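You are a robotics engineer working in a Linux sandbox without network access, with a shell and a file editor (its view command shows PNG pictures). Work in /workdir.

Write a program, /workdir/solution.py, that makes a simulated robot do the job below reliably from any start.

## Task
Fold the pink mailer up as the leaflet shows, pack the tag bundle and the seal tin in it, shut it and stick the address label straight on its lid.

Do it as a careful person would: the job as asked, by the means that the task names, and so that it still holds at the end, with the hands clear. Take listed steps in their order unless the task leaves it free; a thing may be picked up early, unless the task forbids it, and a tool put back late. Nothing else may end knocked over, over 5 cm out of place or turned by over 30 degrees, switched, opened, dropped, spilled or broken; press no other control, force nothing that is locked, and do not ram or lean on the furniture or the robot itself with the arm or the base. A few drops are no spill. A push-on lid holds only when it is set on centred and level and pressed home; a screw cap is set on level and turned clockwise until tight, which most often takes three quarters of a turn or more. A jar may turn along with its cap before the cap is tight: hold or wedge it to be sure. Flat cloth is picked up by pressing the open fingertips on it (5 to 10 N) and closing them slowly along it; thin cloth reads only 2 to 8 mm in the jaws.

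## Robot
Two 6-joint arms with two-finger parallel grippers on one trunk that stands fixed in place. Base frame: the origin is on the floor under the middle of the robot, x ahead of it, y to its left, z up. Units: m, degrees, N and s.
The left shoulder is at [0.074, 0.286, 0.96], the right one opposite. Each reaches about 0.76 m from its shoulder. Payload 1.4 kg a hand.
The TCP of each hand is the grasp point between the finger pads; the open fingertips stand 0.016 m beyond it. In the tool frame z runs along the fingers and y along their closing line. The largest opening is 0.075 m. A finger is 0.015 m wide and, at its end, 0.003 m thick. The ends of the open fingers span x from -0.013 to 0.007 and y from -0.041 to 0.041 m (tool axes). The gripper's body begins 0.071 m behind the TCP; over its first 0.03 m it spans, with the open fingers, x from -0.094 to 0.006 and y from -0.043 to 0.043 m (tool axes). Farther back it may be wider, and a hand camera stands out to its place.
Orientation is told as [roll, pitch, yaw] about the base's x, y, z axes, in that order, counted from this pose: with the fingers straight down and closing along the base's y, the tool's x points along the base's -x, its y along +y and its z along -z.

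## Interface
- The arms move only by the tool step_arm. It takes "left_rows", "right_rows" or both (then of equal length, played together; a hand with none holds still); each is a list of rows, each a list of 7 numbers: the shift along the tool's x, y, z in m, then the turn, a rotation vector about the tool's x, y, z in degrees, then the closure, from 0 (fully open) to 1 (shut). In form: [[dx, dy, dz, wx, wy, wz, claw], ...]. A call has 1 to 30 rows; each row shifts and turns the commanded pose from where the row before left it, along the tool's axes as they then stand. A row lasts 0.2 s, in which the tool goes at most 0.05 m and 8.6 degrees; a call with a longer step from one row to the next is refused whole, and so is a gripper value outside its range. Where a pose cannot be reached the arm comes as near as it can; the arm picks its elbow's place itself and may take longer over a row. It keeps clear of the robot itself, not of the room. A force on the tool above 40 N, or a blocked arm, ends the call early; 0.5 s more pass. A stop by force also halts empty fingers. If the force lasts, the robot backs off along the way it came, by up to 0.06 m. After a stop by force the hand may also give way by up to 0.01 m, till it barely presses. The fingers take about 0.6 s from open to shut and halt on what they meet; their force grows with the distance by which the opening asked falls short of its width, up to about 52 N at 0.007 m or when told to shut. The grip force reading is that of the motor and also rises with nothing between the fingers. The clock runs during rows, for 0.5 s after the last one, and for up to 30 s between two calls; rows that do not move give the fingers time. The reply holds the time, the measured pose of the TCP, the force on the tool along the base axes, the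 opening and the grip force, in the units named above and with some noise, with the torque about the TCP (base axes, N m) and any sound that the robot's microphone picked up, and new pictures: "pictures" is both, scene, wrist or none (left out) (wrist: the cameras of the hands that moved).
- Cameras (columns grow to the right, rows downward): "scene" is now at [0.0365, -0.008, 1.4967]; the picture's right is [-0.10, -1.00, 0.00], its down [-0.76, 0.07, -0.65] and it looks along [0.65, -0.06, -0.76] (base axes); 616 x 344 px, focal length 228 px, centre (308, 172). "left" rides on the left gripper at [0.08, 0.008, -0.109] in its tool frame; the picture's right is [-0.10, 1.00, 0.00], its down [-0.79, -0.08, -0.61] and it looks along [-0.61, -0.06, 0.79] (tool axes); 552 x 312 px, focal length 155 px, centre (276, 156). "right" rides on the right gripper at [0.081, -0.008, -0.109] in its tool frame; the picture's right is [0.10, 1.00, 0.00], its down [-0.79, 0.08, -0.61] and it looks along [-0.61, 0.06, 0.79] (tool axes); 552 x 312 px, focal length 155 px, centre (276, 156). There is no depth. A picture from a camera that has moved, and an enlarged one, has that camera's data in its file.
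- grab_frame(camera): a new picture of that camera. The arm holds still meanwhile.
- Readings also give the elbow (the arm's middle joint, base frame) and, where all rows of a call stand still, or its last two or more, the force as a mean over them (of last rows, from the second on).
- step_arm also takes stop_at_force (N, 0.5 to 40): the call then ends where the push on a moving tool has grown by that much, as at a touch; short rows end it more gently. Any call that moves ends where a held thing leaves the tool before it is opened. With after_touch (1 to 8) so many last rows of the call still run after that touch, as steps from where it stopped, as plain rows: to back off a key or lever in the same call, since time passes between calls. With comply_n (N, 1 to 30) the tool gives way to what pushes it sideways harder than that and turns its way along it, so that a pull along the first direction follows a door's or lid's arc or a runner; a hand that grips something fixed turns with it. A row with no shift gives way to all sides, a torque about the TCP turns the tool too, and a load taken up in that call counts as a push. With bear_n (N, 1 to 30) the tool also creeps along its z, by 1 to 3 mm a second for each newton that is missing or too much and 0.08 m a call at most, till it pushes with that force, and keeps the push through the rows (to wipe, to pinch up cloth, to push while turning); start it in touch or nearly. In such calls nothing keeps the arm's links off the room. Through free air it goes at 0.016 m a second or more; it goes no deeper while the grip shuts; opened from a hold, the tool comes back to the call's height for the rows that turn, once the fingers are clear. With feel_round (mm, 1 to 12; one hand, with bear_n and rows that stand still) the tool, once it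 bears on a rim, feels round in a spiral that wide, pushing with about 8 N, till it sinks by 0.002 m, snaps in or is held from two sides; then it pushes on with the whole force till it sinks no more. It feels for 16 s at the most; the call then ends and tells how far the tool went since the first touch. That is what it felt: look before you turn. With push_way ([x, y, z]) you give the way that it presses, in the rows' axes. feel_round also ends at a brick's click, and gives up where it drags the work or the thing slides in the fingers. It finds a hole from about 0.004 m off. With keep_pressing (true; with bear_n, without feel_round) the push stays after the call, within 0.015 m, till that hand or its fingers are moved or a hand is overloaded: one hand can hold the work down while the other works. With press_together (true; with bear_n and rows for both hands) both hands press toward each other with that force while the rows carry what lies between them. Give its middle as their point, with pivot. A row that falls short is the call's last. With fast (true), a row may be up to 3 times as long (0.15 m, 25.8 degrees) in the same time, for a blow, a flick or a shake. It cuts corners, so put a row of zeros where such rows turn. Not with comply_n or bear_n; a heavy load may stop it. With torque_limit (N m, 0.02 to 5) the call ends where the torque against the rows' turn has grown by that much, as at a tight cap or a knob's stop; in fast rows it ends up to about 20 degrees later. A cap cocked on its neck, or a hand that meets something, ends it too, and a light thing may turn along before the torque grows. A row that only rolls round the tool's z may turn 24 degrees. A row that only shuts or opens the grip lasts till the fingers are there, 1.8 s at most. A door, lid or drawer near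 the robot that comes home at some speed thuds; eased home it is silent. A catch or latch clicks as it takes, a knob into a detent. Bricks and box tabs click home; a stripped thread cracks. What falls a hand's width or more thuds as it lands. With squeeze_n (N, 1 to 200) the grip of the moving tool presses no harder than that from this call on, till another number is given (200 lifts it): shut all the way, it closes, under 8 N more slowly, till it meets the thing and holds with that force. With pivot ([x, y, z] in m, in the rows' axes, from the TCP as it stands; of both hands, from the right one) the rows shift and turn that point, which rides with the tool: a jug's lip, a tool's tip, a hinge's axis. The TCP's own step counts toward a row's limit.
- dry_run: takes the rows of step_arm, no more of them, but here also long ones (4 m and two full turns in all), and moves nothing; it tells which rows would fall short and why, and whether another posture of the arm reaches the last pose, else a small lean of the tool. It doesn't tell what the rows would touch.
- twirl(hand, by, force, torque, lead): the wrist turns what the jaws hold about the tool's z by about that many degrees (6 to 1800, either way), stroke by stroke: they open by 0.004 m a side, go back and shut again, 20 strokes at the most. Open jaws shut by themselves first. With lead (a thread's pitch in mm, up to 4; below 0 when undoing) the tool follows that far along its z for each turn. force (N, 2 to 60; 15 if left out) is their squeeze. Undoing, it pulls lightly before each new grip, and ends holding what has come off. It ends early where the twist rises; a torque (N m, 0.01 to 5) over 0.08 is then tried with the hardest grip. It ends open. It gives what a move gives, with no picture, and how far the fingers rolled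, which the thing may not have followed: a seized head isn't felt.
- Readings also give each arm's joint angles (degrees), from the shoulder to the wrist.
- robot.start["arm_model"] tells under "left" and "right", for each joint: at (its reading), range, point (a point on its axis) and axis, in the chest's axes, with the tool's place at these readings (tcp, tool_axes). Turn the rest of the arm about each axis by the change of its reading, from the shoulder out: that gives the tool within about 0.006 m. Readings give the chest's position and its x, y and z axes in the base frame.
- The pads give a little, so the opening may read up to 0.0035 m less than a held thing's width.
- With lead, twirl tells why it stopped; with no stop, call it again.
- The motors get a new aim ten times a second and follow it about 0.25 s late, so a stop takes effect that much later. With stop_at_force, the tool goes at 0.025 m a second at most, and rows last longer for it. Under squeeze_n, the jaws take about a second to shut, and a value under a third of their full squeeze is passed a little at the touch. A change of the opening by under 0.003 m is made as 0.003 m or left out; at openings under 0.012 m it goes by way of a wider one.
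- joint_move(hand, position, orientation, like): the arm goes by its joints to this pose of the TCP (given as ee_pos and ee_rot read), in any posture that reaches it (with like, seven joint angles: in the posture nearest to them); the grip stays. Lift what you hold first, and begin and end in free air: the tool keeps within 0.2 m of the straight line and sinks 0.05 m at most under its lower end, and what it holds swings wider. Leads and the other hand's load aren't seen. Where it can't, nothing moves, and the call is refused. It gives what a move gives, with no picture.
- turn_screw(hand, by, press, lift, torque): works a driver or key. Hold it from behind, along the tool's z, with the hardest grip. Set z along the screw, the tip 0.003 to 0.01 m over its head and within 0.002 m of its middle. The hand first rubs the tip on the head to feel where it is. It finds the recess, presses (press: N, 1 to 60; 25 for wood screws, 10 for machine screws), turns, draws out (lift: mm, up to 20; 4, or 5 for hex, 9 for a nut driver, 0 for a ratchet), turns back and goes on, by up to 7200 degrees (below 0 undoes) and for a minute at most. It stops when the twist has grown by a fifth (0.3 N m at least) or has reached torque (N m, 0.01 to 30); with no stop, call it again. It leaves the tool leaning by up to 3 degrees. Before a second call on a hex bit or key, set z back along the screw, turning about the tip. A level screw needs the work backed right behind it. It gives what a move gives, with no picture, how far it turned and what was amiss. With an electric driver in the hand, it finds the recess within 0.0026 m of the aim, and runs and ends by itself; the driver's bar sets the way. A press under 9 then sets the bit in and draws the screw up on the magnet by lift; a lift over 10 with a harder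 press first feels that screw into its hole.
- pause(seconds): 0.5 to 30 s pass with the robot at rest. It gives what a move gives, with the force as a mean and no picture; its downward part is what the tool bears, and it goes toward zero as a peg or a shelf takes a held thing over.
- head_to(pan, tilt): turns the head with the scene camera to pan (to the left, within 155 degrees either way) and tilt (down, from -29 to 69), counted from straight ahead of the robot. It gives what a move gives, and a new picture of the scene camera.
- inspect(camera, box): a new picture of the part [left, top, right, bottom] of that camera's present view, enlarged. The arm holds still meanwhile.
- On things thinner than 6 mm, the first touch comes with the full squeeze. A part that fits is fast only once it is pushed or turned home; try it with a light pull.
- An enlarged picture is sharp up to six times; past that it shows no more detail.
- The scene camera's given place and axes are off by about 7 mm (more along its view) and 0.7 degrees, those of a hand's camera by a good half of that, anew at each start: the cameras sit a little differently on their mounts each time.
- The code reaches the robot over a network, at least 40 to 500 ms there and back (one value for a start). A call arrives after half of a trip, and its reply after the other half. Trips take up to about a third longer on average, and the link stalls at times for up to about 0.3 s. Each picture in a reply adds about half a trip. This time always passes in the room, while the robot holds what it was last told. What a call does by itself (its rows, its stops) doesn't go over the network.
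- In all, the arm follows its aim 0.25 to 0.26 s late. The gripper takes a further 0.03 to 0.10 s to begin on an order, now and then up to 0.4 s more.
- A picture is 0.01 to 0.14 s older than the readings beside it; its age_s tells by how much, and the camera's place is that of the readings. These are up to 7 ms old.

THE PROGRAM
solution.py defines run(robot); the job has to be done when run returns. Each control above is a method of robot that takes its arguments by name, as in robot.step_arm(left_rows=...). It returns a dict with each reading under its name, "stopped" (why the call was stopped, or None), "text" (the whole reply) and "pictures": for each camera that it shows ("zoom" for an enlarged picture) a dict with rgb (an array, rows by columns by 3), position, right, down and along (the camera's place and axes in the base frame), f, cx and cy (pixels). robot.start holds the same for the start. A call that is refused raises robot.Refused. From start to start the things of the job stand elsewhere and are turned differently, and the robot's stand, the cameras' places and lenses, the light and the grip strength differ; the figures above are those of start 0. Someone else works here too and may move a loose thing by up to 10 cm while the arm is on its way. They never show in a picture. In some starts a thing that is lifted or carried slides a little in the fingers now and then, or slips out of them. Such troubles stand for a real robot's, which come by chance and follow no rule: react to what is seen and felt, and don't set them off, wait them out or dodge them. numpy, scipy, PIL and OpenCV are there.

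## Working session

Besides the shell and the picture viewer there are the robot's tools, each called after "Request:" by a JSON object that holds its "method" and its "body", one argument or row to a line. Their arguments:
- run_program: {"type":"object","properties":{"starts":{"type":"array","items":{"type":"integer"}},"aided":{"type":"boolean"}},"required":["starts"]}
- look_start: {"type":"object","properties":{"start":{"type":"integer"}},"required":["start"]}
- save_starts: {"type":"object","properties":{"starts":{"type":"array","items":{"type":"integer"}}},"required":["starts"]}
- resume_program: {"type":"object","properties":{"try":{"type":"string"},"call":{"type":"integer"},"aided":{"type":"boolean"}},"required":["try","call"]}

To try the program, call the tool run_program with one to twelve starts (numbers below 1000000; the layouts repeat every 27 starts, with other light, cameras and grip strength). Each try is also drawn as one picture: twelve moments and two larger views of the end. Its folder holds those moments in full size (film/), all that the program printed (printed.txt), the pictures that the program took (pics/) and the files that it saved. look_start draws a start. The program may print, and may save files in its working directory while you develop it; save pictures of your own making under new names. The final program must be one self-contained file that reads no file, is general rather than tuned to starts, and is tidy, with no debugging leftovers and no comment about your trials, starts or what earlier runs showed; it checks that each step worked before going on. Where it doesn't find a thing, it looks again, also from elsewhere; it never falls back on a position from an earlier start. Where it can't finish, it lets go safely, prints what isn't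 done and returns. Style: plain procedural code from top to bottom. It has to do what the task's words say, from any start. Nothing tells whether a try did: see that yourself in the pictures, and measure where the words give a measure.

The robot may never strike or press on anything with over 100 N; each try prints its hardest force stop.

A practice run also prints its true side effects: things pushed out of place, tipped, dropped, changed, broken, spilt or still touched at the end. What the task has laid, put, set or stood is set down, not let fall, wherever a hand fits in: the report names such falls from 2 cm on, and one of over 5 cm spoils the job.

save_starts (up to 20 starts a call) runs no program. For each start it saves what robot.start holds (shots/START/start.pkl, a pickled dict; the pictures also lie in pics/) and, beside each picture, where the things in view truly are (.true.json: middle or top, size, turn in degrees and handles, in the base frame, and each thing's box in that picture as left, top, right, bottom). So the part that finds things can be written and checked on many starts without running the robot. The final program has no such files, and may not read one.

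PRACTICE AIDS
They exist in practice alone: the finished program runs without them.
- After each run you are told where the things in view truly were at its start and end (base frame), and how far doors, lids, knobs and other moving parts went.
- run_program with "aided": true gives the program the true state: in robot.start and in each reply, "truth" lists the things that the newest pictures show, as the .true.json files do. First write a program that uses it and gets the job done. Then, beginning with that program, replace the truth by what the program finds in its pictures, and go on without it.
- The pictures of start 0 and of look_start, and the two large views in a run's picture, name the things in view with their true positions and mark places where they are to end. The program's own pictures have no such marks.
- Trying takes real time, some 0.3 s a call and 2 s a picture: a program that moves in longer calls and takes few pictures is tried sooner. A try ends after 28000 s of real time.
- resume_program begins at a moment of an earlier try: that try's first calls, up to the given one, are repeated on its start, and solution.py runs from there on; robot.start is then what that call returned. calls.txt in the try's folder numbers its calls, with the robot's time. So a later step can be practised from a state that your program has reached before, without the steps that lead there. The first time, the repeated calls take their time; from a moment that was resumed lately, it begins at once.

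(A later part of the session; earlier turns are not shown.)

Request:
{"method": "run_program", "body": {
  "starts": [162,163,164,165,166,167,168,169,170,171,172,173],
  "aided": false
}}

```text
start 162: the program ran to its end; ended at 1518 s after 591 calls; force stops 0; side effects: none; picture: runs/109_start162/film.png
truly, at the start (base frame, m): pink mailer middle [0.428, 0.124, 0.751], turned -103.0 degrees; tag bundle middle [0.436, -0.348, 0.768], turned -18.0 degrees; pink mailer inside top [0.432, 0.123, 0.752], turned -103.0 degrees; seal tin middle [0.412, -0.421, 0.767], turned -18.0 degrees; address label middle [0.464, -0.262, 0.834], turned -18.0 degrees; pink mailer right front ear middle [0.322, 0.038, 0.751], turned to -0.0 degrees (shut 90.0, open 0.0); label feeder middle [0.476, -0.223, 0.796], turned -18.0 degrees; pink mailer front wall middle [0.345, 0.143, 0.751], turned to 0.0 degrees (shut 90.0, open 0.0); pink mailer right outer wall middle [0.401, 0.012, 0.751], turned to -0.0 degrees (shut 90.0, open 0.0); swap goods board middle [0.45, -0.305, 0.754], turned -18.0 degrees; pink mailer right wall top middle [0.394, -0.019, 0.751], turned to 0.0 degrees (shut 90.0, open 0.0); pink mailer right inner wall middle [0.387, -0.049, 0.751], turned to 0.0 degrees (shut 90.0, open 0.0); pink mailer left front ear middle [0.371, 0.248, 0.751], turned to -0.0 degrees (shut 90.0, open 0.0); pink mailer right back ear middle [0.484, -0.001, 0.751], turned to 0.0 degrees (shut 90.0, open 0.0); pink mailer back wall middle [0.511, 0.104, 0.751], turned to -0.0 degrees (shut 90.0, open 0.0); pink mailer left outer wall middle [0.454, 0.236, 0.751], turned to -0.0 degrees (shut 90.0, open 0.0)
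truly, at the end (base frame, m): pink mailer middle [0.385, 0.122, 0.751], turned 176.0 degrees; tag bundle middle [0.416, 0.106, 0.761], turned -89.0 degrees; pink mailer inside top [0.385, 0.118, 0.752], turned 176.0 degrees; seal tin middle [0.358, 0.12, 0.76], turned -21.0 degrees; address label middle [0.377, 0.12, 0.808], turned -5.0 degrees; swap goods board middle [0.45, -0.305, 0.754], turned -18.0 degrees; pink mailer right front ear middle [0.304, 0.159, 0.779], turned to 89.5 degrees (shut 90.0, open 0.0); pink mailer front wall middle [0.389, 0.178, 0.78], turned to 89.6 degrees (shut 90.0, open 0.0); pink mailer tuck flap middle [0.389, 0.176, 0.779], turned to 88.3 degrees (shut 90.0, open 0.0); pink mailer right wall top middle [0.302, 0.128, 0.809], turned to 87.9 degrees (shut 90.0, open 0.0); label feeder middle [0.476, -0.223, 0.796], turned -18.0 degrees; pink mailer right lid wing middle [0.31, 0.128, 0.785], turned to 96.4 degrees (shut 90.0, open 0.0); pink mailer right outer wall middle [0.299, 0.128, 0.78], turned to 89.6 degrees (shut 90.0, open 0.0); pink mailer right inner wall middle [0.304, 0.128, 0.781], turned to 91.8 degrees (shut 90.0, open 0.0); pink mailer lid middle [0.385, 0.122, 0.807], turned to 91.3 degrees (shut 90.0, open 0.0); pink mailer right back ear middle [0.299, 0.097, 0.778], turned to 89.5 degrees (shut 90.0, open 0.0)
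truly, parts that move: pink mailer right front ear turns from 90 (shut) to 0 (open) degrees: -0 at the start, -0 to 152.3 on the way, 89.5 at the end; pink mailer front wall turns from 90 (shut) to 0 (open) degrees: 0 at the start, -6 to 91.5 on the way, 89.6 at the end; pink mailer right outer wall turns from 90 (shut) to 0 (open) degrees: -0 at the start, -0.1 to 90.5 on the way, 89.6 at the end; pink mailer right wall top turns from 90 (shut) to 0 (open) degrees: 0 at the start, -0.2 to 102 on the way, 87.9 at the end; pink mailer right inner wall turns from 90 (shut) to 0 (open) degrees: 0 at the start, 0 to 95 on the way, 91.8 at the end; pink mailer left front ear turns from 90 (shut) to 0 (open) degrees: -0 at the start, -0 to 158.5 on the way, 89.5 at the end; pink mailer right back ear turns from 90 (shut) to 0 (open) degrees: 0 at the start, -19.8 to 150.2 on the way, 89.5 at the end; pink mailer back wall turns from 90 (shut) to 0 (open) degrees: -0 at the start, -1.8 to 149.2 on the way, 90.9 at the end
The mailer is folded, packed, shut and labelled.

start 163: the program ran to its end; ended at 1407 s after 646 calls; force stops 1, the hardest at 40 N; side effects: none; picture: runs/109_start163/film.png
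truly, at the start (base frame, m): pink mailer middle [0.473, 0.279, 0.751], turned -24.0 degrees; tag bundle middle [0.532, -0.26, 0.768], turned 33.0 degrees; pink mailer inside top [0.475, 0.283, 0.752], turned -24.0 degrees; seal tin middle [0.574, -0.325, 0.767], turned 33.0 degrees; address label middle [0.483, -0.184, 0.834], turned 33.0 degrees; pink mailer left front ear middle [0.341, 0.246, 0.751], turned to -0.0 degrees (shut 90.0, open 0.0); pink mailer front wall middle [0.439, 0.202, 0.751], turned to 0.0 degrees (shut 90.0, open 0.0); pink mailer left outer wall middle [0.368, 0.326, 0.751], turned to -0.0 degrees (shut 90.0, open 0.0); pink mailer left wall top middle [0.34, 0.338, 0.751], turned to -0.0 degrees (shut 90.0, open 0.0); pink mailer left inner wall middle [0.311, 0.351, 0.751], turned to -0.0 degrees (shut 90.0, open 0.0); pink mailer right front ear middle [0.539, 0.159, 0.751], turned to -0.0 degrees (shut 90.0, open 0.0); pink mailer left back ear middle [0.408, 0.399, 0.751], turned to 0.0 degrees (shut 90.0, open 0.0); pink mailer back wall middle [0.508, 0.357, 0.751], turned to -0.0 degrees (shut 90.0, open 0.0); pink mailer right outer wall middle [0.579, 0.233, 0.751], turned to -0.0 degrees (shut 90.0, open 0.0); label feeder middle [0.461, -0.15, 0.796], turned 33.0 degrees; pink mailer right wall top middle [0.607, 0.22, 0.751], turned to 0.0 degrees (shut 90.0, open 0.0)
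truly, at the end (base frame, m): pink mailer middle [0.39, 0.146, 0.751], turned -86.0 degrees; tag bundle middle [0.508, -0.219, 0.768], turned 38.0 degrees; pink mailer inside top [0.394, 0.147, 0.752], turned -86.0 degrees; seal tin middle [0.574, -0.325, 0.767], turned 33.0 degrees; address label middle [0.483, -0.184, 0.834], turned 33.0 degrees; pink mailer left lid wing middle [0.445, 0.25, 0.865], turned to 12.9 degrees (shut 90.0, open 0.0); pink mailer left wall top middle [0.383, 0.23, 0.809], turned to 88.2 degrees (shut 90.0, open 0.0); pink mailer left front ear middle [0.352, 0.227, 0.779], turned to 89.5 degrees (shut 90.0, open 0.0); pink mailer left outer wall middle [0.383, 0.232, 0.78], turned to 89.6 degrees (shut 90.0, open 0.0); pink mailer left inner wall middle [0.383, 0.228, 0.781], turned to 92.2 degrees (shut 90.0, open 0.0); pink mailer left back ear middle [0.415, 0.232, 0.779], turned to 89.5 degrees (shut 90.0, open 0.0); pink mailer tuck flap middle [0.473, 0.153, 0.942], turned to 0.1 degrees (shut 90.0, open 0.0); pink mailer lid middle [0.457, 0.152, 0.863], turned to -10.7 degrees (shut 90.0, open 0.0); pink mailer front wall middle [0.333, 0.142, 0.78], turned to 89.4 degrees (shut 90.0, open 0.0); swap goods board middle [0.508, -0.222, 0.754], turned 33.0 degrees; label feeder middle [0.461, -0.15, 0.796], turned 33.0 degrees
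truly, parts that move: pink mailer left front ear turns from 90 (shut) to 0 (open) degrees: -0 at the start, -0 to 153.7 on the way, 89.5 at the end; pink mailer front wall turns from 90 (shut) to 0 (open) degrees: 0 at the start, -8.2 to 90.4 on the way, 89.4 at the end; pink mailer left outer wall turns from 90 (shut) to 0 (open) degrees: -0 at the start, -0.1 to 90.5 on the way, 89.6 at the end; pink mailer left wall top turns from 90 (shut) to 0 (open) degrees: -0 at the start, -0 to 104.4 on the way, 88.2 at the end; pink mailer left inner wall turns from 90 (shut) to 0 (open) degrees: -0 at the start, -0 to 95.2 on the way, 92.2 at the end; pink mailer right front ear turns from 90 (shut) to 0 (open) degrees: -0 at the start, -4.2 to 151.6 on the way, 89.5 at the end; pink mailer left back ear turns from 90 (shut) to 0 (open) degrees: 0 at the start, -17.6 to 156 on the way, 89.5 at the end; pink mailer back wall turns from 90 (shut) to 0 (open) degrees: -0 at the start, -0.7 to 148.4 on the way, 89.2 at the end
While trying to raise the back wall: the arms were stopped: stopped in row 2 (right hand): the force on the tool passed its limit at 40 N (the readings are from after the stop); the commanded pose is now the measured one.
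While trying to pack the tag bundle: cannot find the tag bundle.
While trying to pack the tag bundle: cannot find the tag bundle.
While trying to pack the tag bundle: cannot find the tag bundle.
While trying to pack the tag bundle: cannot find the tag bundle.
While trying to pack the mailer: could not pack the tag bundle.
While trying to pack the tag bundle: cannot find the tag bundle.
While trying to pack the tag bundle: cannot find the tag bundle.
While trying to pack the tag bundle: cannot find the tag bundle.
While trying to pack the tag bundle: cannot find the tag bundle.
While trying to pack the mailer: could not pack the tag bundle.
Not done: pack the mailer, shut it, stick the label on.

start 164: the program ran to its end; ended at 1505 s after 658 calls; force stops 0; side effects: none; picture: runs/109_start164/film.png
truly, at the start (base frame, m): pink mailer middle [0.4, 0.095, 0.751], turned -115.0 degrees; tag bundle middle [0.546, -0.283, 0.768], turned 75.0 degrees; pink mailer inside top [0.404, 0.093, 0.752], turned -115.0 degrees; seal tin middle [0.621, -0.303, 0.767], turned 75.0 degrees; address label middle [0.459, -0.259, 0.834], turned 75.0 degrees; pink mailer right front ear middle [0.279, 0.033, 0.751], turned to -0.0 degrees (shut 90.0, open 0.0); pink mailer front wall middle [0.324, 0.131, 0.751], turned to 0.0 degrees (shut 90.0, open 0.0); pink mailer right outer wall middle [0.351, -0.009, 0.751], turned to -0.0 degrees (shut 90.0, open 0.0); pink mailer right wall top middle [0.337, -0.037, 0.751], turned to -0.0 degrees (shut 90.0, open 0.0); pink mailer right inner wall middle [0.324, -0.065, 0.751], turned to 0.0 degrees (shut 90.0, open 0.0); pink mailer left front ear middle [0.372, 0.228, 0.751], turned to -0.0 degrees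 (shut 90.0, open 0.0); pink mailer right back ear middle [0.429, -0.038, 0.751], turned to 0.0 degrees (shut 90.0, open 0.0); pink mailer back wall middle [0.477, 0.058, 0.751], turned to -0.0 degrees (shut 90.0, open 0.0); pink mailer left outer wall middle [0.45, 0.199, 0.751], turned to -0.0 degrees (shut 90.0, open 0.0); pink mailer left wall top middle [0.463, 0.227, 0.751], turned to 0.0 degrees (shut 90.0, open 0.0); pink mailer left back ear middle [0.522, 0.157, 0.751], turned to 0.0 degrees (shut 90.0, open 0.0)
truly, at the end (base frame, m): pink mailer middle [0.419, 0.042, 0.751], turned -152.0 degrees; tag bundle middle [0.452, 0.048, 0.761], turned -49.0 degrees; pink mailer inside top [0.42, 0.039, 0.752], turned -152.0 degrees; seal tin middle [0.377, 0.025, 0.76], turned 73.0 degrees; address label middle [0.402, 0.034, 0.808], turned 29.0 degrees; label feeder middle [0.42, -0.248, 0.796], turned 75.0 degrees; swap goods board middle [0.503, -0.271, 0.754], turned 75.0 degrees; desk top right drawer middle [0.512, -0.512, 0.636], slid to 0.0 (shut 0.0, open 0.33)
truly, parts that move: pink mailer right front ear turns from 90 (shut) to 0 (open) degrees: -0 at the start, -0 to 148.6 on the way, 89.5 at the end; pink mailer front wall turns from 90 (shut) to 0 (open) degrees: 0 at the start, -6.6 to 91.5 on the way, 89.7 at the end; pink mailer right outer wall turns from 90 (shut) to 0 (open) degrees: -0 at the start, -0.1 to 90.5 on the way, 89.6 at the end; pink mailer right wall top turns from 90 (shut) to 0 (open) degrees: -0 at the start, -0.3 to 104.6 on the way, 87.5 at the end; pink mailer right inner wall turns from 90 (shut) to 0 (open) degrees: 0 at the start, 0 to 93.5 on the way, 92.5 at the end; pink mailer left front ear turns from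 90 (shut) to 0 (open) degrees: -0 at the start, -0 to 157.3 on the way, 89.5 at the end; pink mailer right back ear turns from 90 (shut) to 0 (open) degrees: 0 at the start, -19.8 to 141.8 on the way, 89.5 at the end; pink mailer back wall turns from 90 (shut) to 0 (open) degrees: -0 at the start, -1 to 149.2 on the way, 90.8 at the end
The mailer is folded, packed, shut and labelled.

start 165: the program ran to its end; ended at 1368 s after 597 calls; force stops 0; side effects: none; picture: runs/109_start165/film.png
truly, at the start (base frame, m): pink mailer middle [0.44, 0.185, 0.751], turned -89.0 degrees; tag bundle middle [0.405, -0.216, 0.768], turned -165.0 degrees; pink mailer inside top [0.444, 0.185, 0.752], turned -89.0 degrees; seal tin middle [0.386, -0.141, 0.767], turned -165.0 degrees; address label middle [0.428, -0.303, 0.834], turned -165.0 degrees; pink mailer right front ear middle [0.359, 0.076, 0.751], turned to -0.0 degrees (shut 90.0, open 0.0); pink mailer front wall middle [0.356, 0.184, 0.751], turned to 0.0 degrees (shut 90.0, open 0.0); pink mailer right outer wall middle [0.442, 0.07, 0.751], turned to -0.0 degrees (shut 90.0, open 0.0); pink mailer right wall top middle [0.443, 0.039, 0.751], turned to 0.0 degrees (shut 90.0, open 0.0); pink mailer right inner wall middle [0.443, 0.008, 0.751], turned to 0.0 degrees (shut 90.0, open 0.0); pink mailer left front ear middle [0.355, 0.292, 0.751], turned to -0.0 degrees (shut 90.0, open 0.0); swap goods board middle [0.417, -0.259, 0.754], turned -165.0 degrees; label feeder middle [0.439, -0.342, 0.796], turned -165.0 degrees; pink mailer right back ear middle [0.526, 0.079, 0.751], turned to 0.0 degrees (shut 90.0, open 0.0); pink mailer left outer wall middle [0.438, 0.3, 0.751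], turned to -0.0 degrees (shut 90.0, open 0.0); pink mailer back wall middle [0.525, 0.187, 0.751], turned to -0.0 degrees (shut 90.0, open 0.0)
truly, at the end (base frame, m): address label middle [0.358, 0.134, 0.808], turned 178.0 degrees; label feeder middle [0.438, -0.343, 0.796], turned -165.0 degrees; swap goods board middle [0.417, -0.259, 0.754], turned -165.0 degrees; pink mailer front wall middle [0.375, 0.189, 0.78], turned to 89.5 degrees (shut 90.0, open 0.0); pink mailer tuck flap middle [0.375, 0.187, 0.779], turned to 88.3 degrees (shut 90.0, open 0.0); pink mailer right wall top middle [0.291, 0.134, 0.809], turned to 88.3 degrees (shut 90.0, open 0.0); pink mailer right lid wing middle [0.298, 0.135, 0.785], turned to 93.0 degrees (shut 90.0, open 0.0); pink mailer right outer wall middle [0.288, 0.134, 0.78], turned to 89.6 degrees (shut 90.0, open 0.0); pink mailer lid middle [0.374, 0.133, 0.807], turned to 91.2 degrees (shut 90.0, open 0.0)
truly, parts that move: pink mailer right front ear turns from 90 (shut) to 0 (open) degrees: -0 at the start, -0 to 152.4 on the way, 89.5 at the end; pink mailer front wall turns from 90 (shut) to 0 (open) degrees: 0 at the start, -7.9 to 91.5 on the way, 89.5 at the end; pink mailer right outer wall turns from 90 (shut) to 0 (open) degrees: -0 at the start, -0 to 90.5 on the way, 89.6 at the end; pink mailer right wall top turns from 90 (shut) to 0 (open) degrees: 0 at the start, -0.3 to 101.9 on the way, 88.3 at the end; pink mailer right inner wall turns from 90 (shut) to 0 (open) degrees: 0 at the start, 0 to 95.3 on the way, 91.6 at the end; pink mailer left front ear turns from 90 (shut) to 0 (open) degrees: -0 at the start, -0 to 145.5 on the way, 89.5 at the end; pink mailer right back ear turns from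 90 (shut) to 0 (open) degrees: 0 at the start, -21.3 to 141.9 on the way, 89.5 at the end; pink mailer left outer wall turns from 90 (shut) to 0 (open) degrees: -0 at the start, -0 to 90.5 on the way, 89.5 at the end
The mailer is folded, packed, shut and labelled.

start 166: the program ran to its end; ended at 1780 s after 734 calls; force stops 0; side effects: none; picture: runs/109_start166/film.png
truly, at the start (base frame, m): pink mailer middle [0.462, 0.206, 0.751], turned -123.0 degrees; tag bundle middle [0.635, -0.149, 0.768], turned 81.0 degrees; pink mailer inside top [0.465, 0.203, 0.752], turned -123.0 degrees; seal tin middle [0.712, -0.161, 0.767], turned 81.0 degrees; address label middle [0.546, -0.135, 0.834], turned 81.0 degrees; pink mailer right front ear middle [0.333, 0.16, 0.751], turned to -0.0 degrees (shut 90.0, open 0.0); pink mailer right inner wall middle [0.365, 0.057, 0.751], turned to -0.0 degrees (shut 90.0, open 0.0); pink mailer right wall top middle [0.382, 0.083, 0.751], turned to -0.0 degrees (shut 90.0, open 0.0); pink mailer right outer wall middle [0.399, 0.109, 0.751], turned to -0.0 degrees (shut 90.0, open 0.0); pink mailer front wall middle [0.391, 0.252, 0.751], turned to 0.0 degrees (shut 90.0, open 0.0); pink mailer right back ear middle [0.473, 0.07, 0.751], turned to 0.0 degrees (shut 90.0, open 0.0); pink mailer back wall middle [0.533, 0.159, 0.751], turned to -0.0 degrees (shut 90.0, open 0.0); label feeder middle [0.506, -0.129, 0.796], turned 81.0 degrees; pink mailer left front ear middle [0.451, 0.342, 0.751], turned to -0.0 degrees (shut 90.0, open 0.0); pink mailer right lid wing middle [0.551, 0.03, 0.751], turned to 0.0 degrees (shut 90.0, open 0.0); pink mailer left outer wall middle [0.524, 0.302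, 0.751], turned to -0.0 degrees (shut 90.0, open 0.0)
truly, at the end (base frame, m): pink mailer middle [0.446, 0.042, 0.751], turned -153.0 degrees; tag bundle middle [0.474, 0.05, 0.761], turned -51.0 degrees; pink mailer inside top [0.447, 0.038, 0.752], turned -153.0 degrees; seal tin middle [0.419, 0.037, 0.76], turned 12.0 degrees; address label middle [0.429, 0.033, 0.808], turned 25.0 degrees
truly, parts that move: pink mailer right front ear turns from 90 (shut) to 0 (open) degrees: -0 at the start, -0 to 149.1 on the way, 89.5 at the end; pink mailer right inner wall turns from 90 (shut) to 0 (open) degrees: -0 at the start, -0 to 96.2 on the way, 88 at the end; pink mailer right wall top turns from 90 (shut) to 0 (open) degrees: -0 at the start, -0.2 to 101.8 on the way, 91.3 at the end; pink mailer right outer wall turns from 90 (shut) to 0 (open) degrees: -0 at the start, -0.1 to 90.5 on the way, 89.5 at the end; pink mailer front wall turns from 90 (shut) to 0 (open) degrees: 0 at the start, -7.9 to 91.8 on the way, 89.4 at the end; pink mailer right back ear turns from 90 (shut) to 0 (open) degrees: 0 at the start, -21.1 to 145.9 on the way, 89.5 at the end; pink mailer back wall turns from 90 (shut) to 0 (open) degrees: -0 at the start, -1.3 to 149.7 on the way, 91 at the end; pink mailer left front ear turns from 90 (shut) to 0 (open) degrees: -0 at the start, -0 to 159.9 on the way, 89.5 at the end
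The mailer is folded, packed, shut and labelled.

start 167: the program ran to its end; ended at 1749 s after 724 calls; force stops 0; side effects: none; picture: runs/109_start167/film.png
truly, at the start (base frame, m): pink mailer middle [0.468, 0.205, 0.751], turned -88.0 degrees; tag bundle middle [0.563, -0.299, 0.768], turned 19.0 degrees; pink mailer inside top [0.472, 0.206, 0.752], turned -88.0 degrees; seal tin middle [0.589, -0.372, 0.767], turned 19.0 degrees; address label middle [0.533, -0.214, 0.834], turned 19.0 degrees; pink mailer right front ear middle [0.389, 0.094, 0.751], turned to -0.0 degrees (shut 90.0, open 0.0); pink mailer front wall middle [0.383, 0.202, 0.751], turned to -0.0 degrees (shut 90.0, open 0.0); pink mailer right outer wall middle [0.473, 0.091, 0.751], turned to -0.0 degrees (shut 90.0, open 0.0); pink mailer right wall top middle [0.474, 0.059, 0.751], turned to 0.0 degrees (shut 90.0, open 0.0); pink mailer right inner wall middle [0.475, 0.028, 0.751], turned to 0.0 degrees (shut 90.0, open 0.0); pink mailer left front ear middle [0.38, 0.31, 0.751], turned to -0.0 degrees (shut 90.0, open 0.0); pink mailer right back ear middle [0.556, 0.101, 0.751], turned to 0.0 degrees (shut 90.0, open 0.0); pink mailer left outer wall middle [0.463, 0.32, 0.751], turned to -0.0 degrees (shut 90.0, open 0.0); pink mailer back wall middle [0.553, 0.209, 0.751], turned to -0.0 degrees (shut 90.0, open 0.0); pink mailer left wall top middle [0.462, 0.352, 0.751], turned to 0.0 degrees (shut 90.0, open 0.0); pink mailer left inner wall middle [0.46, 0.382, 0.751], turned to 0.0 degrees (shut 90.0, open 0.0)
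truly, at the end (base frame, m): pink mailer middle [0.411, 0.127, 0.751], turned -179.0 degrees; pink mailer inside top [0.411, 0.123, 0.752], turned -179.0 degrees; address label middle [0.397, 0.125, 0.808], turned 5.0 degrees; pink mailer right front ear middle [0.327, 0.157, 0.779], turned to 89.5 degrees (shut 90.0, open 0.0); pink mailer front wall middle [0.41, 0.183, 0.78], turned to 89.7 degrees (shut 90.0, open 0.0); pink mailer tuck flap middle [0.41, 0.181, 0.779], turned to 88.1 degrees (shut 90.0, open 0.0); pink mailer right wall top middle [0.327, 0.125, 0.809], turned to 89.6 degrees (shut 90.0, open 0.0); pink mailer right lid wing middle [0.333, 0.126, 0.785], turned to 88.6 degrees (shut 90.0, open 0.0); swap goods board middle [0.548, -0.257, 0.754], turned 19.0 degrees; pink mailer right outer wall middle [0.325, 0.125, 0.78], turned to 89.5 degrees (shut 90.0, open 0.0); pink mailer right inner wall middle [0.33, 0.125, 0.781], turned to 90.0 degrees (shut 90.0, open 0.0); pink mailer lid middle [0.411, 0.127, 0.807], turned to 91.4 degrees (shut 90.0, open 0.0); label feeder middle [0.52, -0.176, 0.796], turned 19.0 degrees
truly, parts that move: pink mailer right front ear turns from 90 (shut) to 0 (open) degrees: -0 at the start, -0 to 143 on the way, 89.5 at the end; pink mailer front wall turns from 90 (shut) to 0 (open) degrees: -0 at the start, -7.7 to 91.5 on the way, 89.7 at the end; pink mailer right outer wall turns from 90 (shut) to 0 (open) degrees: -0 at the start, -0 to 90.5 on the way, 89.5 at the end; pink mailer right wall top turns from 90 (shut) to 0 (open) degrees: 0 at the start, -0.2 to 101.9 on the way, 89.6 at the end; pink mailer right inner wall turns from 90 (shut) to 0 (open) degrees: 0 at the start, 0 to 102.6 on the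 way, 90 at the end; pink mailer left front ear turns from 90 (shut) to 0 (open) degrees: -0 at the start, -0 to 150.4 on the way, 89.5 at the end; pink mailer right back ear turns from 90 (shut) to 0 (open) degrees: 0 at the start, -21.1 to 152.2 on the way, 89.5 at the end; pink mailer left outer wall turns from 90 (shut) to 0 (open) degrees: -0 at the start, -0 to 90.4 on the way, 89.5 at the end
The mailer is folded, packed, shut and labelled.

start 168: the program ran to its end; ended at 1737 s after 753 calls; force stops 0; side effects: none; picture: runs/109_start168/film.png
truly, at the start (base frame, m): pink mailer middle [0.457, 0.294, 0.751], turned -67.0 degrees; tag bundle middle [0.627, -0.156, 0.768], turned 38.0 degrees; pink mailer inside top [0.461, 0.296, 0.752], turned -67.0 degrees; seal tin middle [0.675, -0.217, 0.767], turned 38.0 degrees; address label middle [0.572, -0.084, 0.834], turned 38.0 degrees; pink mailer front wall middle [0.379, 0.261, 0.751], turned to -0.0 degrees (shut 90.0, open 0.0); pink mailer right front ear middle [0.422, 0.162, 0.751], turned to -0.0 degrees (shut 90.0, open 0.0); label feeder middle [0.547, -0.052, 0.796], turned 38.0 degrees; pink mailer left front ear middle [0.338, 0.361, 0.751], turned to -0.0 degrees (shut 90.0, open 0.0); pink mailer right outer wall middle [0.502, 0.189, 0.751], turned to -0.0 degrees (shut 90.0, open 0.0); pink mailer right wall top middle [0.514, 0.16, 0.751], turned to 0.0 degrees (shut 90.0, open 0.0); pink mailer right inner wall middle [0.526, 0.131, 0.751], turned to 0.0 degrees (shut 90.0, open 0.0); swap goods board middle [0.6, -0.12, 0.754], turned 38.0 degrees; pink mailer left outer wall middle [0.412, 0.4, 0.751], turned to -0.0 degrees (shut 90.0, open 0.0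); pink mailer left wall top middle [0.4, 0.429, 0.751], turned to 0.0 degrees (shut 90.0, open 0.0); pink mailer right back ear middle [0.576, 0.228, 0.751], turned to 0.0 degrees (shut 90.0, open 0.0)
truly, at the end (base frame, m): pink mailer middle [0.425, 0.202, 0.751], turned -178.0 degrees; pink mailer inside top [0.425, 0.198, 0.752], turned -178.0 degrees; address label middle [0.409, 0.199, 0.808], turned 3.0 degrees; pink mailer right front ear middle [0.34, 0.23, 0.779], turned to 89.5 degrees (shut 90.0, open 0.0); pink mailer right wall top middle [0.341, 0.198, 0.809], turned to 87.3 degrees (shut 90.0, open 0.0); pink mailer front wall middle [0.423, 0.258, 0.78], turned to 89.7 degrees (shut 90.0, open 0.0); pink mailer tuck flap middle [0.423, 0.256, 0.779], turned to 88.1 degrees (shut 90.0, open 0.0); pink mailer right lid wing middle [0.348, 0.199, 0.785], turned to 90.3 degrees (shut 90.0, open 0.0); pink mailer right outer wall middle [0.339, 0.198, 0.78], turned to 89.5 degrees (shut 90.0, open 0.0); pink mailer right inner wall middle [0.344, 0.198, 0.781], turned to 92.0 degrees (shut 90.0, open 0.0); pink mailer lid middle [0.425, 0.201, 0.807], turned to 91.5 degrees (shut 90.0, open 0.0); pink mailer right back ear middle [0.343, 0.167, 0.778], turned to 89.5 degrees (shut 90.0, open 0.0); pink mailer left front ear middle [0.507, 0.237, 0.779], turned to 89.5 degrees (shut 90.0, open 0.0); pink mailer left wall top middle [0.509, 0.205, 0.809], turned to 88.3 degrees (shut 90.0, open 0.0); pink mailer left lid wing middle [0.501, 0.205, 0.785], turned to 92.7 degrees (shut 90.0, open 0.0)
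truly, parts that move: pink mailer front wall turns from 90 (shut) to 0 (open) degrees: -0 at the start, -9.9 to 91.5 on the way, 89.7 at the end; pink mailer right front ear turns from 90 (shut) to 0 (open) degrees: -0 at the start, -0 to 148.6 on the way, 89.5 at the end; pink mailer left front ear turns from 90 (shut) to 0 (open) degrees: -0 at the start, -0 to 162.2 on the way, 89.5 at the end; pink mailer right outer wall turns from 90 (shut) to 0 (open) degrees: -0 at the start, -0.1 to 90.5 on the way, 89.5 at the end; pink mailer right wall top turns from 90 (shut) to 0 (open) degrees: 0 at the start, -0.1 to 102.6 on the way, 87.3 at the end; pink mailer right inner wall turns from 90 (shut) to 0 (open) degrees: 0 at the start, 0 to 103.9 on the way, 92 at the end; pink mailer left outer wall turns from 90 (shut) to 0 (open) degrees: -0 at the start, -0.7 to 90.5 on the way, 89.6 at the end; pink mailer left wall top turns from 90 (shut) to 0 (open) degrees: 0 at the start, 0 to 102.5 on the way, 88.3 at the end
The mailer is folded, packed, shut and labelled.

start 169: the program ran to its end; ended at 1294 s after 592 calls; force stops 0; side effects: none; picture: runs/109_start169/film.png
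truly, at the start (base frame, m): pink mailer middle [0.415, 0.256, 0.751], turned -106.0 degrees; tag bundle middle [0.506, -0.145, 0.768], turned -171.0 degrees; pink mailer inside top [0.419, 0.255, 0.752], turned -106.0 degrees; seal tin middle [0.495, -0.069, 0.767], turned -171.0 degrees; address label middle [0.52, -0.235, 0.834], turned -171.0 degrees; pink mailer right front ear middle [0.305, 0.176, 0.751], turned to -0.0 degrees (shut 90.0, open 0.0); pink mailer right wall top middle [0.374, 0.115, 0.751], turned to 0.0 degrees (shut 90.0, open 0.0); pink mailer right outer wall middle [0.383, 0.145, 0.751], turned to -0.0 degrees (shut 90.0, open 0.0); pink mailer right inner wall middle [0.365, 0.086, 0.751], turned to 0.0 degrees (shut 90.0, open 0.0); pink mailer front wall middle [0.334, 0.28, 0.751], turned to -0.0 degrees (shut 90.0, open 0.0); pink mailer right back ear middle [0.465, 0.129, 0.751], turned to 0.0 degrees (shut 90.0, open 0.0); pink mailer back wall middle [0.497, 0.232, 0.751], turned to -0.0 degrees (shut 90.0, open 0.0); pink mailer left front ear middle [0.366, 0.383, 0.751], turned to -0.0 degrees (shut 90.0, open 0.0); pink mailer right lid wing middle [0.551, 0.112, 0.751], turned to 0.0 degrees (shut 90.0, open 0.0); label feeder middle [0.526, -0.275, 0.796], turned -171.0 degrees; pink mailer left outer wall middle [0.448, 0.366, 0.751], turned to -0.0 degrees (shut 90.0, open 0.0)
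truly, at the end (base frame, m): pink mailer middle [0.385, 0.141, 0.751], turned -84.0 degrees; tag bundle middle [0.503, -0.152, 0.78], turned -178.0 degrees; pink mailer inside top [0.389, 0.142, 0.752], turned -84.0 degrees; seal tin middle [0.496, -0.07, 0.767], turned -171.0 degrees; address label middle [0.52, -0.237, 0.834], turned -171.0 degrees; pink mailer left lid wing middle [0.438, 0.246, 0.866], turned to 16.2 degrees (shut 90.0, open 0.0); pink mailer left wall top middle [0.377, 0.225, 0.809], turned to 88.9 degrees (shut 90.0, open 0.0); pink mailer left front ear middle [0.345, 0.221, 0.779], turned to 89.5 degrees (shut 90.0, open 0.0); pink mailer left outer wall middle [0.377, 0.227, 0.78], turned to 89.6 degrees (shut 90.0, open 0.0); pink mailer left inner wall middle [0.377, 0.222, 0.781], turned to 91.5 degrees (shut 90.0, open 0.0); pink mailer left back ear middle [0.409, 0.228, 0.779], turned to 89.5 degrees (shut 90.0, open 0.0); pink mailer tuck flap middle [0.469, 0.15, 0.942], turned to 0.1 degrees (shut 90.0, open 0.0); pink mailer lid middle [0.453, 0.148, 0.863], turned to -10.6 degrees (shut 90.0, open 0.0); label feeder middle [0.526, -0.276, 0.796], turned -171.0 degrees; pink mailer front wall middle [0.329, 0.136, 0.78], turned to 89.0 degrees (shut 90.0, open 0.0); pink mailer back wall middle [0.442, 0.147, 0.78], turned to 88.9 degrees (shut 90.0, open 0.0)
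truly, parts that move: pink mailer right front ear turns from 90 (shut) to 0 (open) degrees: -0 at the start, -0 to 140.4 on the way, 89.5 at the end; pink mailer right wall top turns from 90 (shut) to 0 (open) degrees: 0 at the start, -0.2 to 102.8 on the way, 88.8 at the end; pink mailer right outer wall turns from 90 (shut) to 0 (open) degrees: -0 at the start, -0 to 90.5 on the way, 89.6 at the end; pink mailer right inner wall turns from 90 (shut) to 0 (open) degrees: 0 at the start, 0 to 103.5 on the way, 91.6 at the end; pink mailer front wall turns from 90 (shut) to 0 (open) degrees: -0 at the start, -8 to 91.2 on the way, 89 at the end; pink mailer right back ear turns from 90 (shut) to 0 (open) degrees: 0 at the start, -12.7 to 143.4 on the way, 89.5 at the end; pink mailer back wall turns from 90 (shut) to 0 (open) degrees: -0 at the start, -1.2 to 146.6 on the way, 88.9 at the end; pink mailer left front ear turns from 90 (shut) to 0 (open) degrees: -0 at the start, -0 to 160.1 on the way, 89.5 at the end
While trying to pack the tag bundle: the tag bundle is not in the jaws.
While trying to pack the tag bundle: cannot find the tag bundle.
While trying to pack the tag bundle: cannot find the tag bundle.
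While trying to pack the tag bundle: cannot find the tag bundle.
While trying to pack the mailer: could not pack the tag bundle.
While trying to pack the tag bundle: cannot find the tag bundle.
While trying to pack the tag bundle: cannot find the tag bundle.
While trying to pack the tag bundle: cannot find the tag bundle.
While trying to pack the tag bundle: cannot find the tag bundle.
While trying to pack the mailer: could not pack the tag bundle.
Not done: pack the mailer, shut it, stick the label on.

start 170: the program ran to its end; ended at 1451 s after 606 calls; force stops 0; side effects: none; picture: runs/109_start170/film.png
truly, at the start (base frame, m): pink mailer middle [0.343, 0.175, 0.751], turned -96.0 degrees; tag bundle middle [0.485, -0.161, 0.768], turned -178.0 degrees; pink mailer inside top [0.347, 0.175, 0.752], turned -96.0 degrees; seal tin middle [0.483, -0.084, 0.767], turned -178.0 degrees; address label middle [0.488, -0.251, 0.834], turned -178.0 degrees; pink mailer front wall middle [0.259, 0.184, 0.751], turned to -0.0 degrees (shut 90.0, open 0.0); pink mailer right front ear middle [0.249, 0.076, 0.751], turned to -0.0 degrees (shut 90.0, open 0.0); pink mailer right outer wall middle [0.331, 0.061, 0.751], turned to 0.0 degrees (shut 90.0, open 0.0); pink mailer left front ear middle [0.271, 0.291, 0.751], turned to -0.0 degrees (shut 90.0, open 0.0); pink mailer back wall middle [0.427, 0.167, 0.751], turned to -0.0 degrees (shut 90.0, open 0.0); pink mailer left outer wall middle [0.355, 0.29, 0.751], turned to -0.0 degrees (shut 90.0, open 0.0); pink mailer right wall top middle [0.328, 0.03, 0.751], turned to 0.0 degrees (shut 90.0, open 0.0); pink mailer right back ear middle [0.415, 0.059, 0.751], turned to 0.0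 degrees (shut 90.0, open 0.0); pink mailer left wall top middle [0.358, 0.321, 0.751], turned to 0.0 degrees (shut 90.0, open 0.0); pink mailer right inner wall middle [0.325, -0.001, 0.751], turned to 0.0 degrees (shut 90.0, open 0.0); pink mailer left back ear middle [0.437, 0.274, 0.751], turned to 0.0 degrees (shut 90.0, open 0.0)
truly, at the end (base frame, m): address label middle [0.371, 0.124, 0.808], turned 173.0 degrees; label feeder middle [0.489, -0.292, 0.796], turned -178.0 degrees; pink mailer front wall middle [0.392, 0.177, 0.78], turned to 89.6 degrees (shut 90.0, open 0.0); pink mailer tuck flap middle [0.392, 0.175, 0.779], turned to 88.3 degrees (shut 90.0, open 0.0); pink mailer right wall top middle [0.304, 0.128, 0.809], turned to 87.0 degrees (shut 90.0, open 0.0); pink mailer right lid wing middle [0.312, 0.128, 0.785], turned to 93.0 degrees (shut 90.0, open 0.0); pink mailer right outer wall middle [0.302, 0.128, 0.78], turned to 89.6 degrees (shut 90.0, open 0.0); pink mailer lid middle [0.388, 0.12, 0.807], turned to 91.3 degrees (shut 90.0, open 0.0); swap goods board middle [0.486, -0.206, 0.754], turned -178.0 degrees
truly, parts that move: pink mailer front wall turns from 90 (shut) to 0 (open) degrees: -0 at the start, -7.3 to 91.5 on the way, 89.6 at the end; pink mailer right front ear turns from 90 (shut) to 0 (open) degrees: -0 at the start, -0 to 149.7 on the way, 89.5 at the end; pink mailer right outer wall turns from 90 (shut) to 0 (open) degrees: 0 at the start, -0.1 to 90.5 on the way, 89.6 at the end; pink mailer left front ear turns from 90 (shut) to 0 (open) degrees: -0 at the start, -0 to 160.5 on the way, 89.5 at the end; pink mailer back wall turns from 90 (shut) to 0 (open) degrees: -0 at the start, -0.8 to 147.7 on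 the way, 90.9 at the end; pink mailer left outer wall turns from 90 (shut) to 0 (open) degrees: -0 at the start, -0.2 to 90.6 on the way, 89.5 at the end; pink mailer right wall top turns from 90 (shut) to 0 (open) degrees: 0 at the start, -0.2 to 103 on the way, 87 at the end; pink mailer right back ear turns from 90 (shut) to 0 (open) degrees: 0 at the start, -14.9 to 141.3 on the way, 89.5 at the end
The mailer is folded, packed, shut and labelled.

start 171: the program ran to its end; ended at 1751 s after 704 calls; force stops 0; side effects: none; picture: runs/109_start171/film.png
truly, at the start (base frame, m): pink mailer middle [0.466, 0.095, 0.751], turned -59.0 degrees; tag bundle middle [0.529, -0.296, 0.768], turned 29.0 degrees; pink mailer inside top [0.469, 0.097, 0.752], turned -59.0 degrees; seal tin middle [0.567, -0.363, 0.767], turned 29.0 degrees; address label middle [0.485, -0.217, 0.834], turned 29.0 degrees; pink mailer left front ear middle [0.339, 0.146, 0.751], turned to -0.0 degrees (shut 90.0, open 0.0); pink mailer front wall middle [0.393, 0.052, 0.751], turned to 0.0 degrees (shut 90.0, open 0.0); pink mailer left outer wall middle [0.407, 0.194, 0.751], turned to -0.0 degrees (shut 90.0, open 0.0); pink mailer left wall top middle [0.391, 0.221, 0.751], turned to 0.0 degrees (shut 90.0, open 0.0); pink mailer left inner wall middle [0.376, 0.248, 0.751], turned to 0.0 degrees (shut 90.0, open 0.0); pink mailer right front ear middle [0.449, -0.04, 0.751], turned to -0.0 degrees (shut 90.0, open 0.0); pink mailer left back ear middle [0.483, 0.23, 0.751], turned to 0.0 degrees (shut 90.0, open 0.0); pink mailer back wall middle [0.539, 0.138, 0.751], turned to -0.0 degrees (shut 90.0, open 0.0); pink mailer right outer wall middle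 [0.524, -0.004, 0.751], turned to -0.0 degrees (shut 90.0, open 0.0); pink mailer right wall top middle [0.54, -0.031, 0.751], turned to 0.0 degrees (shut 90.0, open 0.0); pink mailer right back ear middle [0.592, 0.044, 0.751], turned to 0.0 degrees (shut 90.0, open 0.0)
truly, at the end (base frame, m): pink mailer middle [0.389, 0.104, 0.751], turned -167.0 degrees; pink mailer inside top [0.39, 0.1, 0.752], turned -167.0 degrees; address label middle [0.374, 0.098, 0.808], turned 14.0 degrees; pink mailer front wall middle [0.377, 0.159, 0.78], turned to 89.7 degrees (shut 90.0, open 0.0); swap goods board middle [0.507, -0.256, 0.754], turned 29.0 degrees; pink mailer tuck flap middle [0.377, 0.157, 0.779], turned to 88.2 degrees (shut 90.0, open 0.0); label feeder middle [0.465, -0.181, 0.796], turned 29.0 degrees; pink mailer right front ear middle [0.301, 0.116, 0.779], turned to 89.5 degrees (shut 90.0, open 0.0); pink mailer left front ear middle [0.464, 0.154, 0.779], turned to 89.5 degrees (shut 90.0, open 0.0); pink mailer lid middle [0.39, 0.104, 0.807], turned to 91.4 degrees (shut 90.0, open 0.0); pink mailer right wall top middle [0.308, 0.085, 0.809], turned to 88.2 degrees (shut 90.0, open 0.0)
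truly, parts that move: pink mailer left front ear turns from 90 (shut) to 0 (open) degrees: -0 at the start, -0 to 155.1 on the way, 89.5 at the end; pink mailer front wall turns from 90 (shut) to 0 (open) degrees: 0 at the start, -6.7 to 91.5 on the way, 89.7 at the end; pink mailer left outer wall turns from 90 (shut) to 0 (open) degrees: -0 at the start, -0.1 to 90.5 on the way, 89.6 at the end; pink mailer left wall top turns from 90 (shut) to 0 (open) degrees: 0 at the start, 0 to 104.7 on the way, 87.4 at the end; pink mailer left inner wall turns from 90 (shut) to 0 (open) degrees: 0 at the start, 0 to 93.5 on the way, 92.4 at the end; pink mailer right front ear turns from 90 (shut) to 0 (open) degrees: -0 at the start, -0 to 152 on the way, 89.5 at the end; pink mailer left back ear turns from 90 (shut) to 0 (open) degrees: 0 at the start, -13.9 to 157.4 on the way, 89.5 at the end; pink mailer back wall turns from 90 (shut) to 0 (open) degrees: -0 at the start, -1.4 to 147.2 on the way, 90.8 at the end
The mailer is folded, packed, shut and labelled.

start 172: the program ran to its end; ended at 1555 s after 601 calls; force stops 0; side effects: none; picture: runs/109_start172/film.png
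truly, at the start (base frame, m): pink mailer middle [0.363, 0.185, 0.751], turned -104.0 degrees; tag bundle middle [0.446, -0.17, 0.768], turned -106.0 degrees; pink mailer inside top [0.367, 0.184, 0.752], turned -104.0 degrees; seal tin middle [0.372, -0.149, 0.767], turned -106.0 degrees; address label middle [0.533, -0.194, 0.834], turned -106.0 degrees; pink mailer right inner wall middle [0.319, 0.014, 0.751], turned to 0.0 degrees (shut 90.0, open 0.0); pink mailer right front ear middle [0.256, 0.101, 0.751], turned to -0.0 degrees (shut 90.0, open 0.0); pink mailer right outer wall middle [0.335, 0.074, 0.751], turned to -0.0 degrees (shut 90.0, open 0.0); pink mailer right wall top middle [0.327, 0.043, 0.751], turned to 0.0 degrees (shut 90.0, open 0.0); pink mailer front wall middle [0.281, 0.206, 0.751], turned to 0.0 degrees (shut 90.0, open 0.0); swap goods board middle [0.49, -0.182, 0.754], turned -106.0 degrees; pink mailer right back ear middle [0.417, 0.06, 0.751], turned to 0.0 degrees (shut 90.0, open 0.0); label feeder middle [0.572, -0.205, 0.796], turned -106.0 degrees; pink mailer back wall middle [0.445, 0.164, 0.751], turned to -0.0 degrees (shut 90.0, open 0.0); pink mailer left front ear middle [0.309, 0.311, 0.751], turned to -0.0 degrees (shut 90.0, open 0.0); pink mailer right lid wing middle [0.504, 0.047, 0.751], turned to 0.0 degrees (shut 90.0, open 0.0)
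truly, at the end (base frame, m): address label middle [0.374, 0.135, 0.808], turned 178.0 degrees; pink mailer front wall middle [0.394, 0.187, 0.78], turned to 89.4 degrees (shut 90.0, open 0.0); pink mailer tuck flap middle [0.394, 0.185, 0.779], turned to 88.4 degrees (shut 90.0, open 0.0); pink mailer right wall top middle [0.308, 0.134, 0.809], turned to 88.3 degrees (shut 90.0, open 0.0); pink mailer right lid wing middle [0.317, 0.134, 0.785], turned to 96.3 degrees (shut 90.0, open 0.0); pink mailer right outer wall middle [0.306, 0.134, 0.78], turned to 89.6 degrees (shut 90.0, open 0.0); mailer leaflet middle [0.658, 0.521, 0.883], turned -81.0 degrees; pink mailer lid middle [0.392, 0.13, 0.807], turned to 91.1 degrees (shut 90.0, open 0.0); desk top right drawer middle [0.462, -0.462, 0.636], slid to 0.0 (shut 0.0, open 0.33)
truly, parts that move: pink mailer right inner wall turns from 90 (shut) to 0 (open) degrees: 0 at the start, 0 to 96.5 on the way, 91.4 at the end; pink mailer right front ear turns from 90 (shut) to 0 (open) degrees: -0 at the start, -0 to 144.1 on the way, 89.5 at the end; pink mailer right outer wall turns from 90 (shut) to 0 (open) degrees: -0 at the start, -0.3 to 90.5 on the way, 89.6 at the end; pink mailer right wall top turns from 90 (shut) to 0 (open) degrees: 0 at the start, -0.2 to 101.8 on the way, 88.3 at the end; pink mailer front wall turns from 90 (shut) to 0 (open) degrees: 0 at the start, -8.5 to 91.5 on the way, 89.4 at the end; pink mailer right back ear turns from 90 (shut) to 0 (open) degrees: 0 at the start, -17.4 to 148.6 on the way, 89.5 at the end; pink mailer back wall turns from 90 (shut) to 0 (open) degrees: -0 at the start, -0.9 to 148.3 on the way, 91 at the end; pink mailer left front ear turns from 90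 (shut) to 0 (open) degrees: -0 at the start, -0 to 162.7 on the way, 89.5 at the end
The mailer is folded, packed, shut and labelled.

start 173: the program ran to its end; ended at 1688 s after 772 calls; force stops 1, the hardest at 40 N; side effects: none; picture: runs/109_start173/film.png
truly, at the start (base frame, m): pink mailer middle [0.455, 0.035, 0.751], turned -88.0 degrees; tag bundle middle [0.707, -0.144, 0.769], turned -179.0 degrees; pink mailer inside top [0.459, 0.035, 0.752], turned -88.0 degrees; seal tin middle [0.706, -0.067, 0.769], turned -179.0 degrees; address label middle [0.709, -0.234, 0.835], turned -179.0 degrees; pink mailer front wall middle [0.37, 0.032, 0.751], turned to -0.0 degrees (shut 90.0, open 0.0); pink mailer left front ear middle [0.368, 0.14, 0.751], turned to -0.0 degrees (shut 90.0, open 0.0); pink mailer right front ear middle [0.374, -0.076, 0.751], turned to -0.0 degrees (shut 90.0, open 0.0); pink mailer left outer wall middle [0.451, 0.15, 0.751], turned to -0.0 degrees (shut 90.0, open 0.0); pink mailer left wall top middle [0.451, 0.181, 0.751], turned to 0.0 degrees (shut 90.0, open 0.0); pink mailer left inner wall middle [0.45, 0.212, 0.751], turned to 0.0 degrees (shut 90.0, open 0.0); pink mailer right outer wall middle [0.458, -0.08, 0.751], turned to 0.0 degrees (shut 90.0, open 0.0); pink mailer right wall top middle [0.459, -0.112, 0.751], turned to 0.0 degrees (shut 90.0, open 0.0); pink mailer back wall middle [0.54, 0.037, 0.751], turned to 0.0 degrees (shut 90.0, open 0.0); pink mailer left back ear middle [0.535, 0.145, 0.751], turned to -0.0 degrees (shut 90.0, open 0.0); pink mailer right inner wall middle [0.459, -0.142, 0.751], turned to 0.0 degrees (shut 90.0, open 0.0)
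truly, at the end (base frame, m): pink mailer middle [0.407, 0.116, 0.751], turned 179.0 degrees; tag bundle middle [0.443, 0.104, 0.761], turned 98.0 degrees; pink mailer inside top [0.407, 0.112, 0.752], turned 179.0 degrees; seal tin middle [0.381, 0.111, 0.76], turned 1.0 degrees; address label middle [0.389, 0.118, 0.808], turned 178.0 degrees; pink mailer right front ear middle [0.324, 0.15, 0.779], turned to 89.5 degrees (shut 90.0, open 0.0); pink mailer front wall middle [0.408, 0.172, 0.78], turned to 89.7 degrees (shut 90.0, open 0.0); pink mailer tuck flap middle [0.408, 0.17, 0.779], turned to 88.2 degrees (shut 90.0, open 0.0); pink mailer right wall top middle [0.323, 0.118, 0.809], turned to 87.6 degrees (shut 90.0, open 0.0); pink mailer right lid wing middle [0.334, 0.118, 0.786], turned to 101.0 degrees (shut 90.0, open 0.0); pink mailer right outer wall middle [0.321, 0.118, 0.78], turned to 89.6 degrees (shut 90.0, open 0.0); pink mailer right inner wall middle [0.326, 0.118, 0.781], turned to 92.3 degrees (shut 90.0, open 0.0); pink mailer lid middle [0.407, 0.116, 0.807], turned to 91.4 degrees (shut 90.0, open 0.0)
truly, parts that move: pink mailer front wall turns from 90 (shut) to 0 (open) degrees: -0 at the start, -6.2 to 91.8 on the way, 89.7 at the end; pink mailer left front ear turns from 90 (shut) to 0 (open) degrees: -0 at the start, -0 to 150 on the way, 89.5 at the end; pink mailer right front ear turns from 90 (shut) to 0 (open) degrees: -0 at the start, -0 to 143.4 on the way, 89.5 at the end; pink mailer left outer wall turns from 90 (shut) to 0 (open) degrees: -0 at the start, -0.4 to 90.5 on the way, 89.6 at the end; pink mailer left wall top turns from 90 (shut) to 0 (open) degrees: 0 at the start, -0.3 to 100.5 on the way, 87.6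 at the end; pink mailer left inner wall turns from 90 (shut) to 0 (open) degrees: 0 at the start, -0.3 to 94.5 on the way, 92.3 at the end; pink mailer right outer wall turns from 90 (shut) to 0 (open) degrees: 0 at the start, 0 to 90.5 on the way, 89.6 at the end; pink mailer right wall top turns from 90 (shut) to 0 (open) degrees: 0 at the start, -0.2 to 105.1 on the way, 87.6 at the end
While trying to pack the tag bundle: the arms were stopped: stopped in row 2 (right hand): the force on the tool passed its limit at 40 N (the readings are from after the stop); the commanded pose is now the measured one.
While trying to pack the tag bundle: the tag bundle is not in the jaws.
While trying to stick the label on: found no free way for the right hand.
The mailer is folded, packed, shut and labelled.
```

```bash
cd /workdir; ls runs/109_start163 runs/109_start163/film; ls runs/109_start163/pics | grep png | tail -50 | tr '\n' ' '; echo; grep -n "" runs/109_start163/calls.txt | sed -n '375,440p' | cut -c1-110
```

```text
runs/109_start163:
calls.txt
film
film.png
pics
printed.txt
solution.py

runs/109_start163/film:
00_0s.png
01_44s.png
02_95s.png
03_129s.png
04_208s.png
05_323s.png
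06_501s.png
07_656s.png
08_809s.png
09_946s.png
10_1174s.png
11_1407s.png
609_zoom.png 610_zoom.png 612_zoom.png 613_zoom.png 614_zoom.png 617_right.png 621_right.png 625_right.png 627_zoom.png 628_zoom.png 629_zoom.png 630_zoom.png 631_zoom.png 632_zoom.png 633_zoom.png 636_right.png 640_right.png 644_right.png 647_zoom.png 648_zoom.png 649_zoom.png 650_zoom.png 651_zoom.png 652_zoom.png 655_right.png 659_right.png 663_right.png 665_zoom.png 666_zoom.png 667_zoom.png 668_zoom.png 669_zoom.png 670_zoom.png 673_right.png 677_right.png 681_right.png 683_zoom.png 684_zoom.png 685_zoom.png 686_zoom.png 688_zoom.png 689_zoom.png 692_right.png 696_right.png 700_right.png 702_zoom.png 703_zoom.png 704_zoom.png 705_zoom.png 706_zoom.png 
375:375 831.3 s step_arm
376:376 832.6 s step_arm
377:377 834.6 s step_arm
378:378 838.1 s step_arm
379:379 839.5 s step_arm
380:380 840.3 s step_arm
381:381 846.4 s step_arm
382:382 852.0 s pause
383:383 856.7 s step_arm
384:384 859.8 s step_arm
385:385 860.8 s step_arm
386:386 862.4 s step_arm
387:387 863.9 s step_arm
388:388 870.6 s step_arm
389:389 871.6 s step_arm
390:390 871.8 s inspect
391:391 881.8 s step_arm
392:392 884.0 s step_arm
393:393 885.2 s step_arm
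394:394 886.1 s step_arm
395:395 887.3 s step_arm
396:396 890.5 s step_arm
397:397 893.4 s step_arm
398:398 896.1 s step_arm
399:399 898.3 s step_arm
400:400 901.0 s step_arm
401:401 903.0 s step_arm
402:402 904.5 s step_arm
403:403 905.9 s step_arm
404:404 907.2 s step_arm
405:405 910.0 s step_arm
406:406 910.2 s inspect
407:407 918.8 s step_arm
408:408 920.2 s step_arm
409:409 921.1 s step_arm
410:410 923.7 s step_arm
411:411 944.4 s pause
412:412 946.4 s step_arm
413:413 951.1 s step_arm
414:414 952.1 s step_arm
415:415 952.9 s step_arm
416:416 954.8 s step_arm
417:417 956.3 s step_arm
418:418 957.8 s step_arm
419:419 959.5 s step_arm
420:420 960.4 s step_arm
421:421 963.8 s step_arm
422:422 965.8 s step_arm
423:423 969.0 s step_arm
424:424 970.6 s step_arm
425:425 974.0 s step_arm
426:426 976.5 s step_arm
427:427 977.7 s step_arm
428:428 979.3 s step_arm
429:429 980.6 s step_arm
430:430 983.8 s step_arm
431:431 984.8 s step_arm
432:432 986.5 s step_arm
433:433 987.9 s step_arm
434:434 994.8 s step_arm
435:435 996.0 s step_arm
436:436 996.2 s inspect
437:437 1001.8 s step_arm
438:438 1002.9 s step_arm
439:439 1003.7 s step_arm
440:440 1005.4 s step_arm
```

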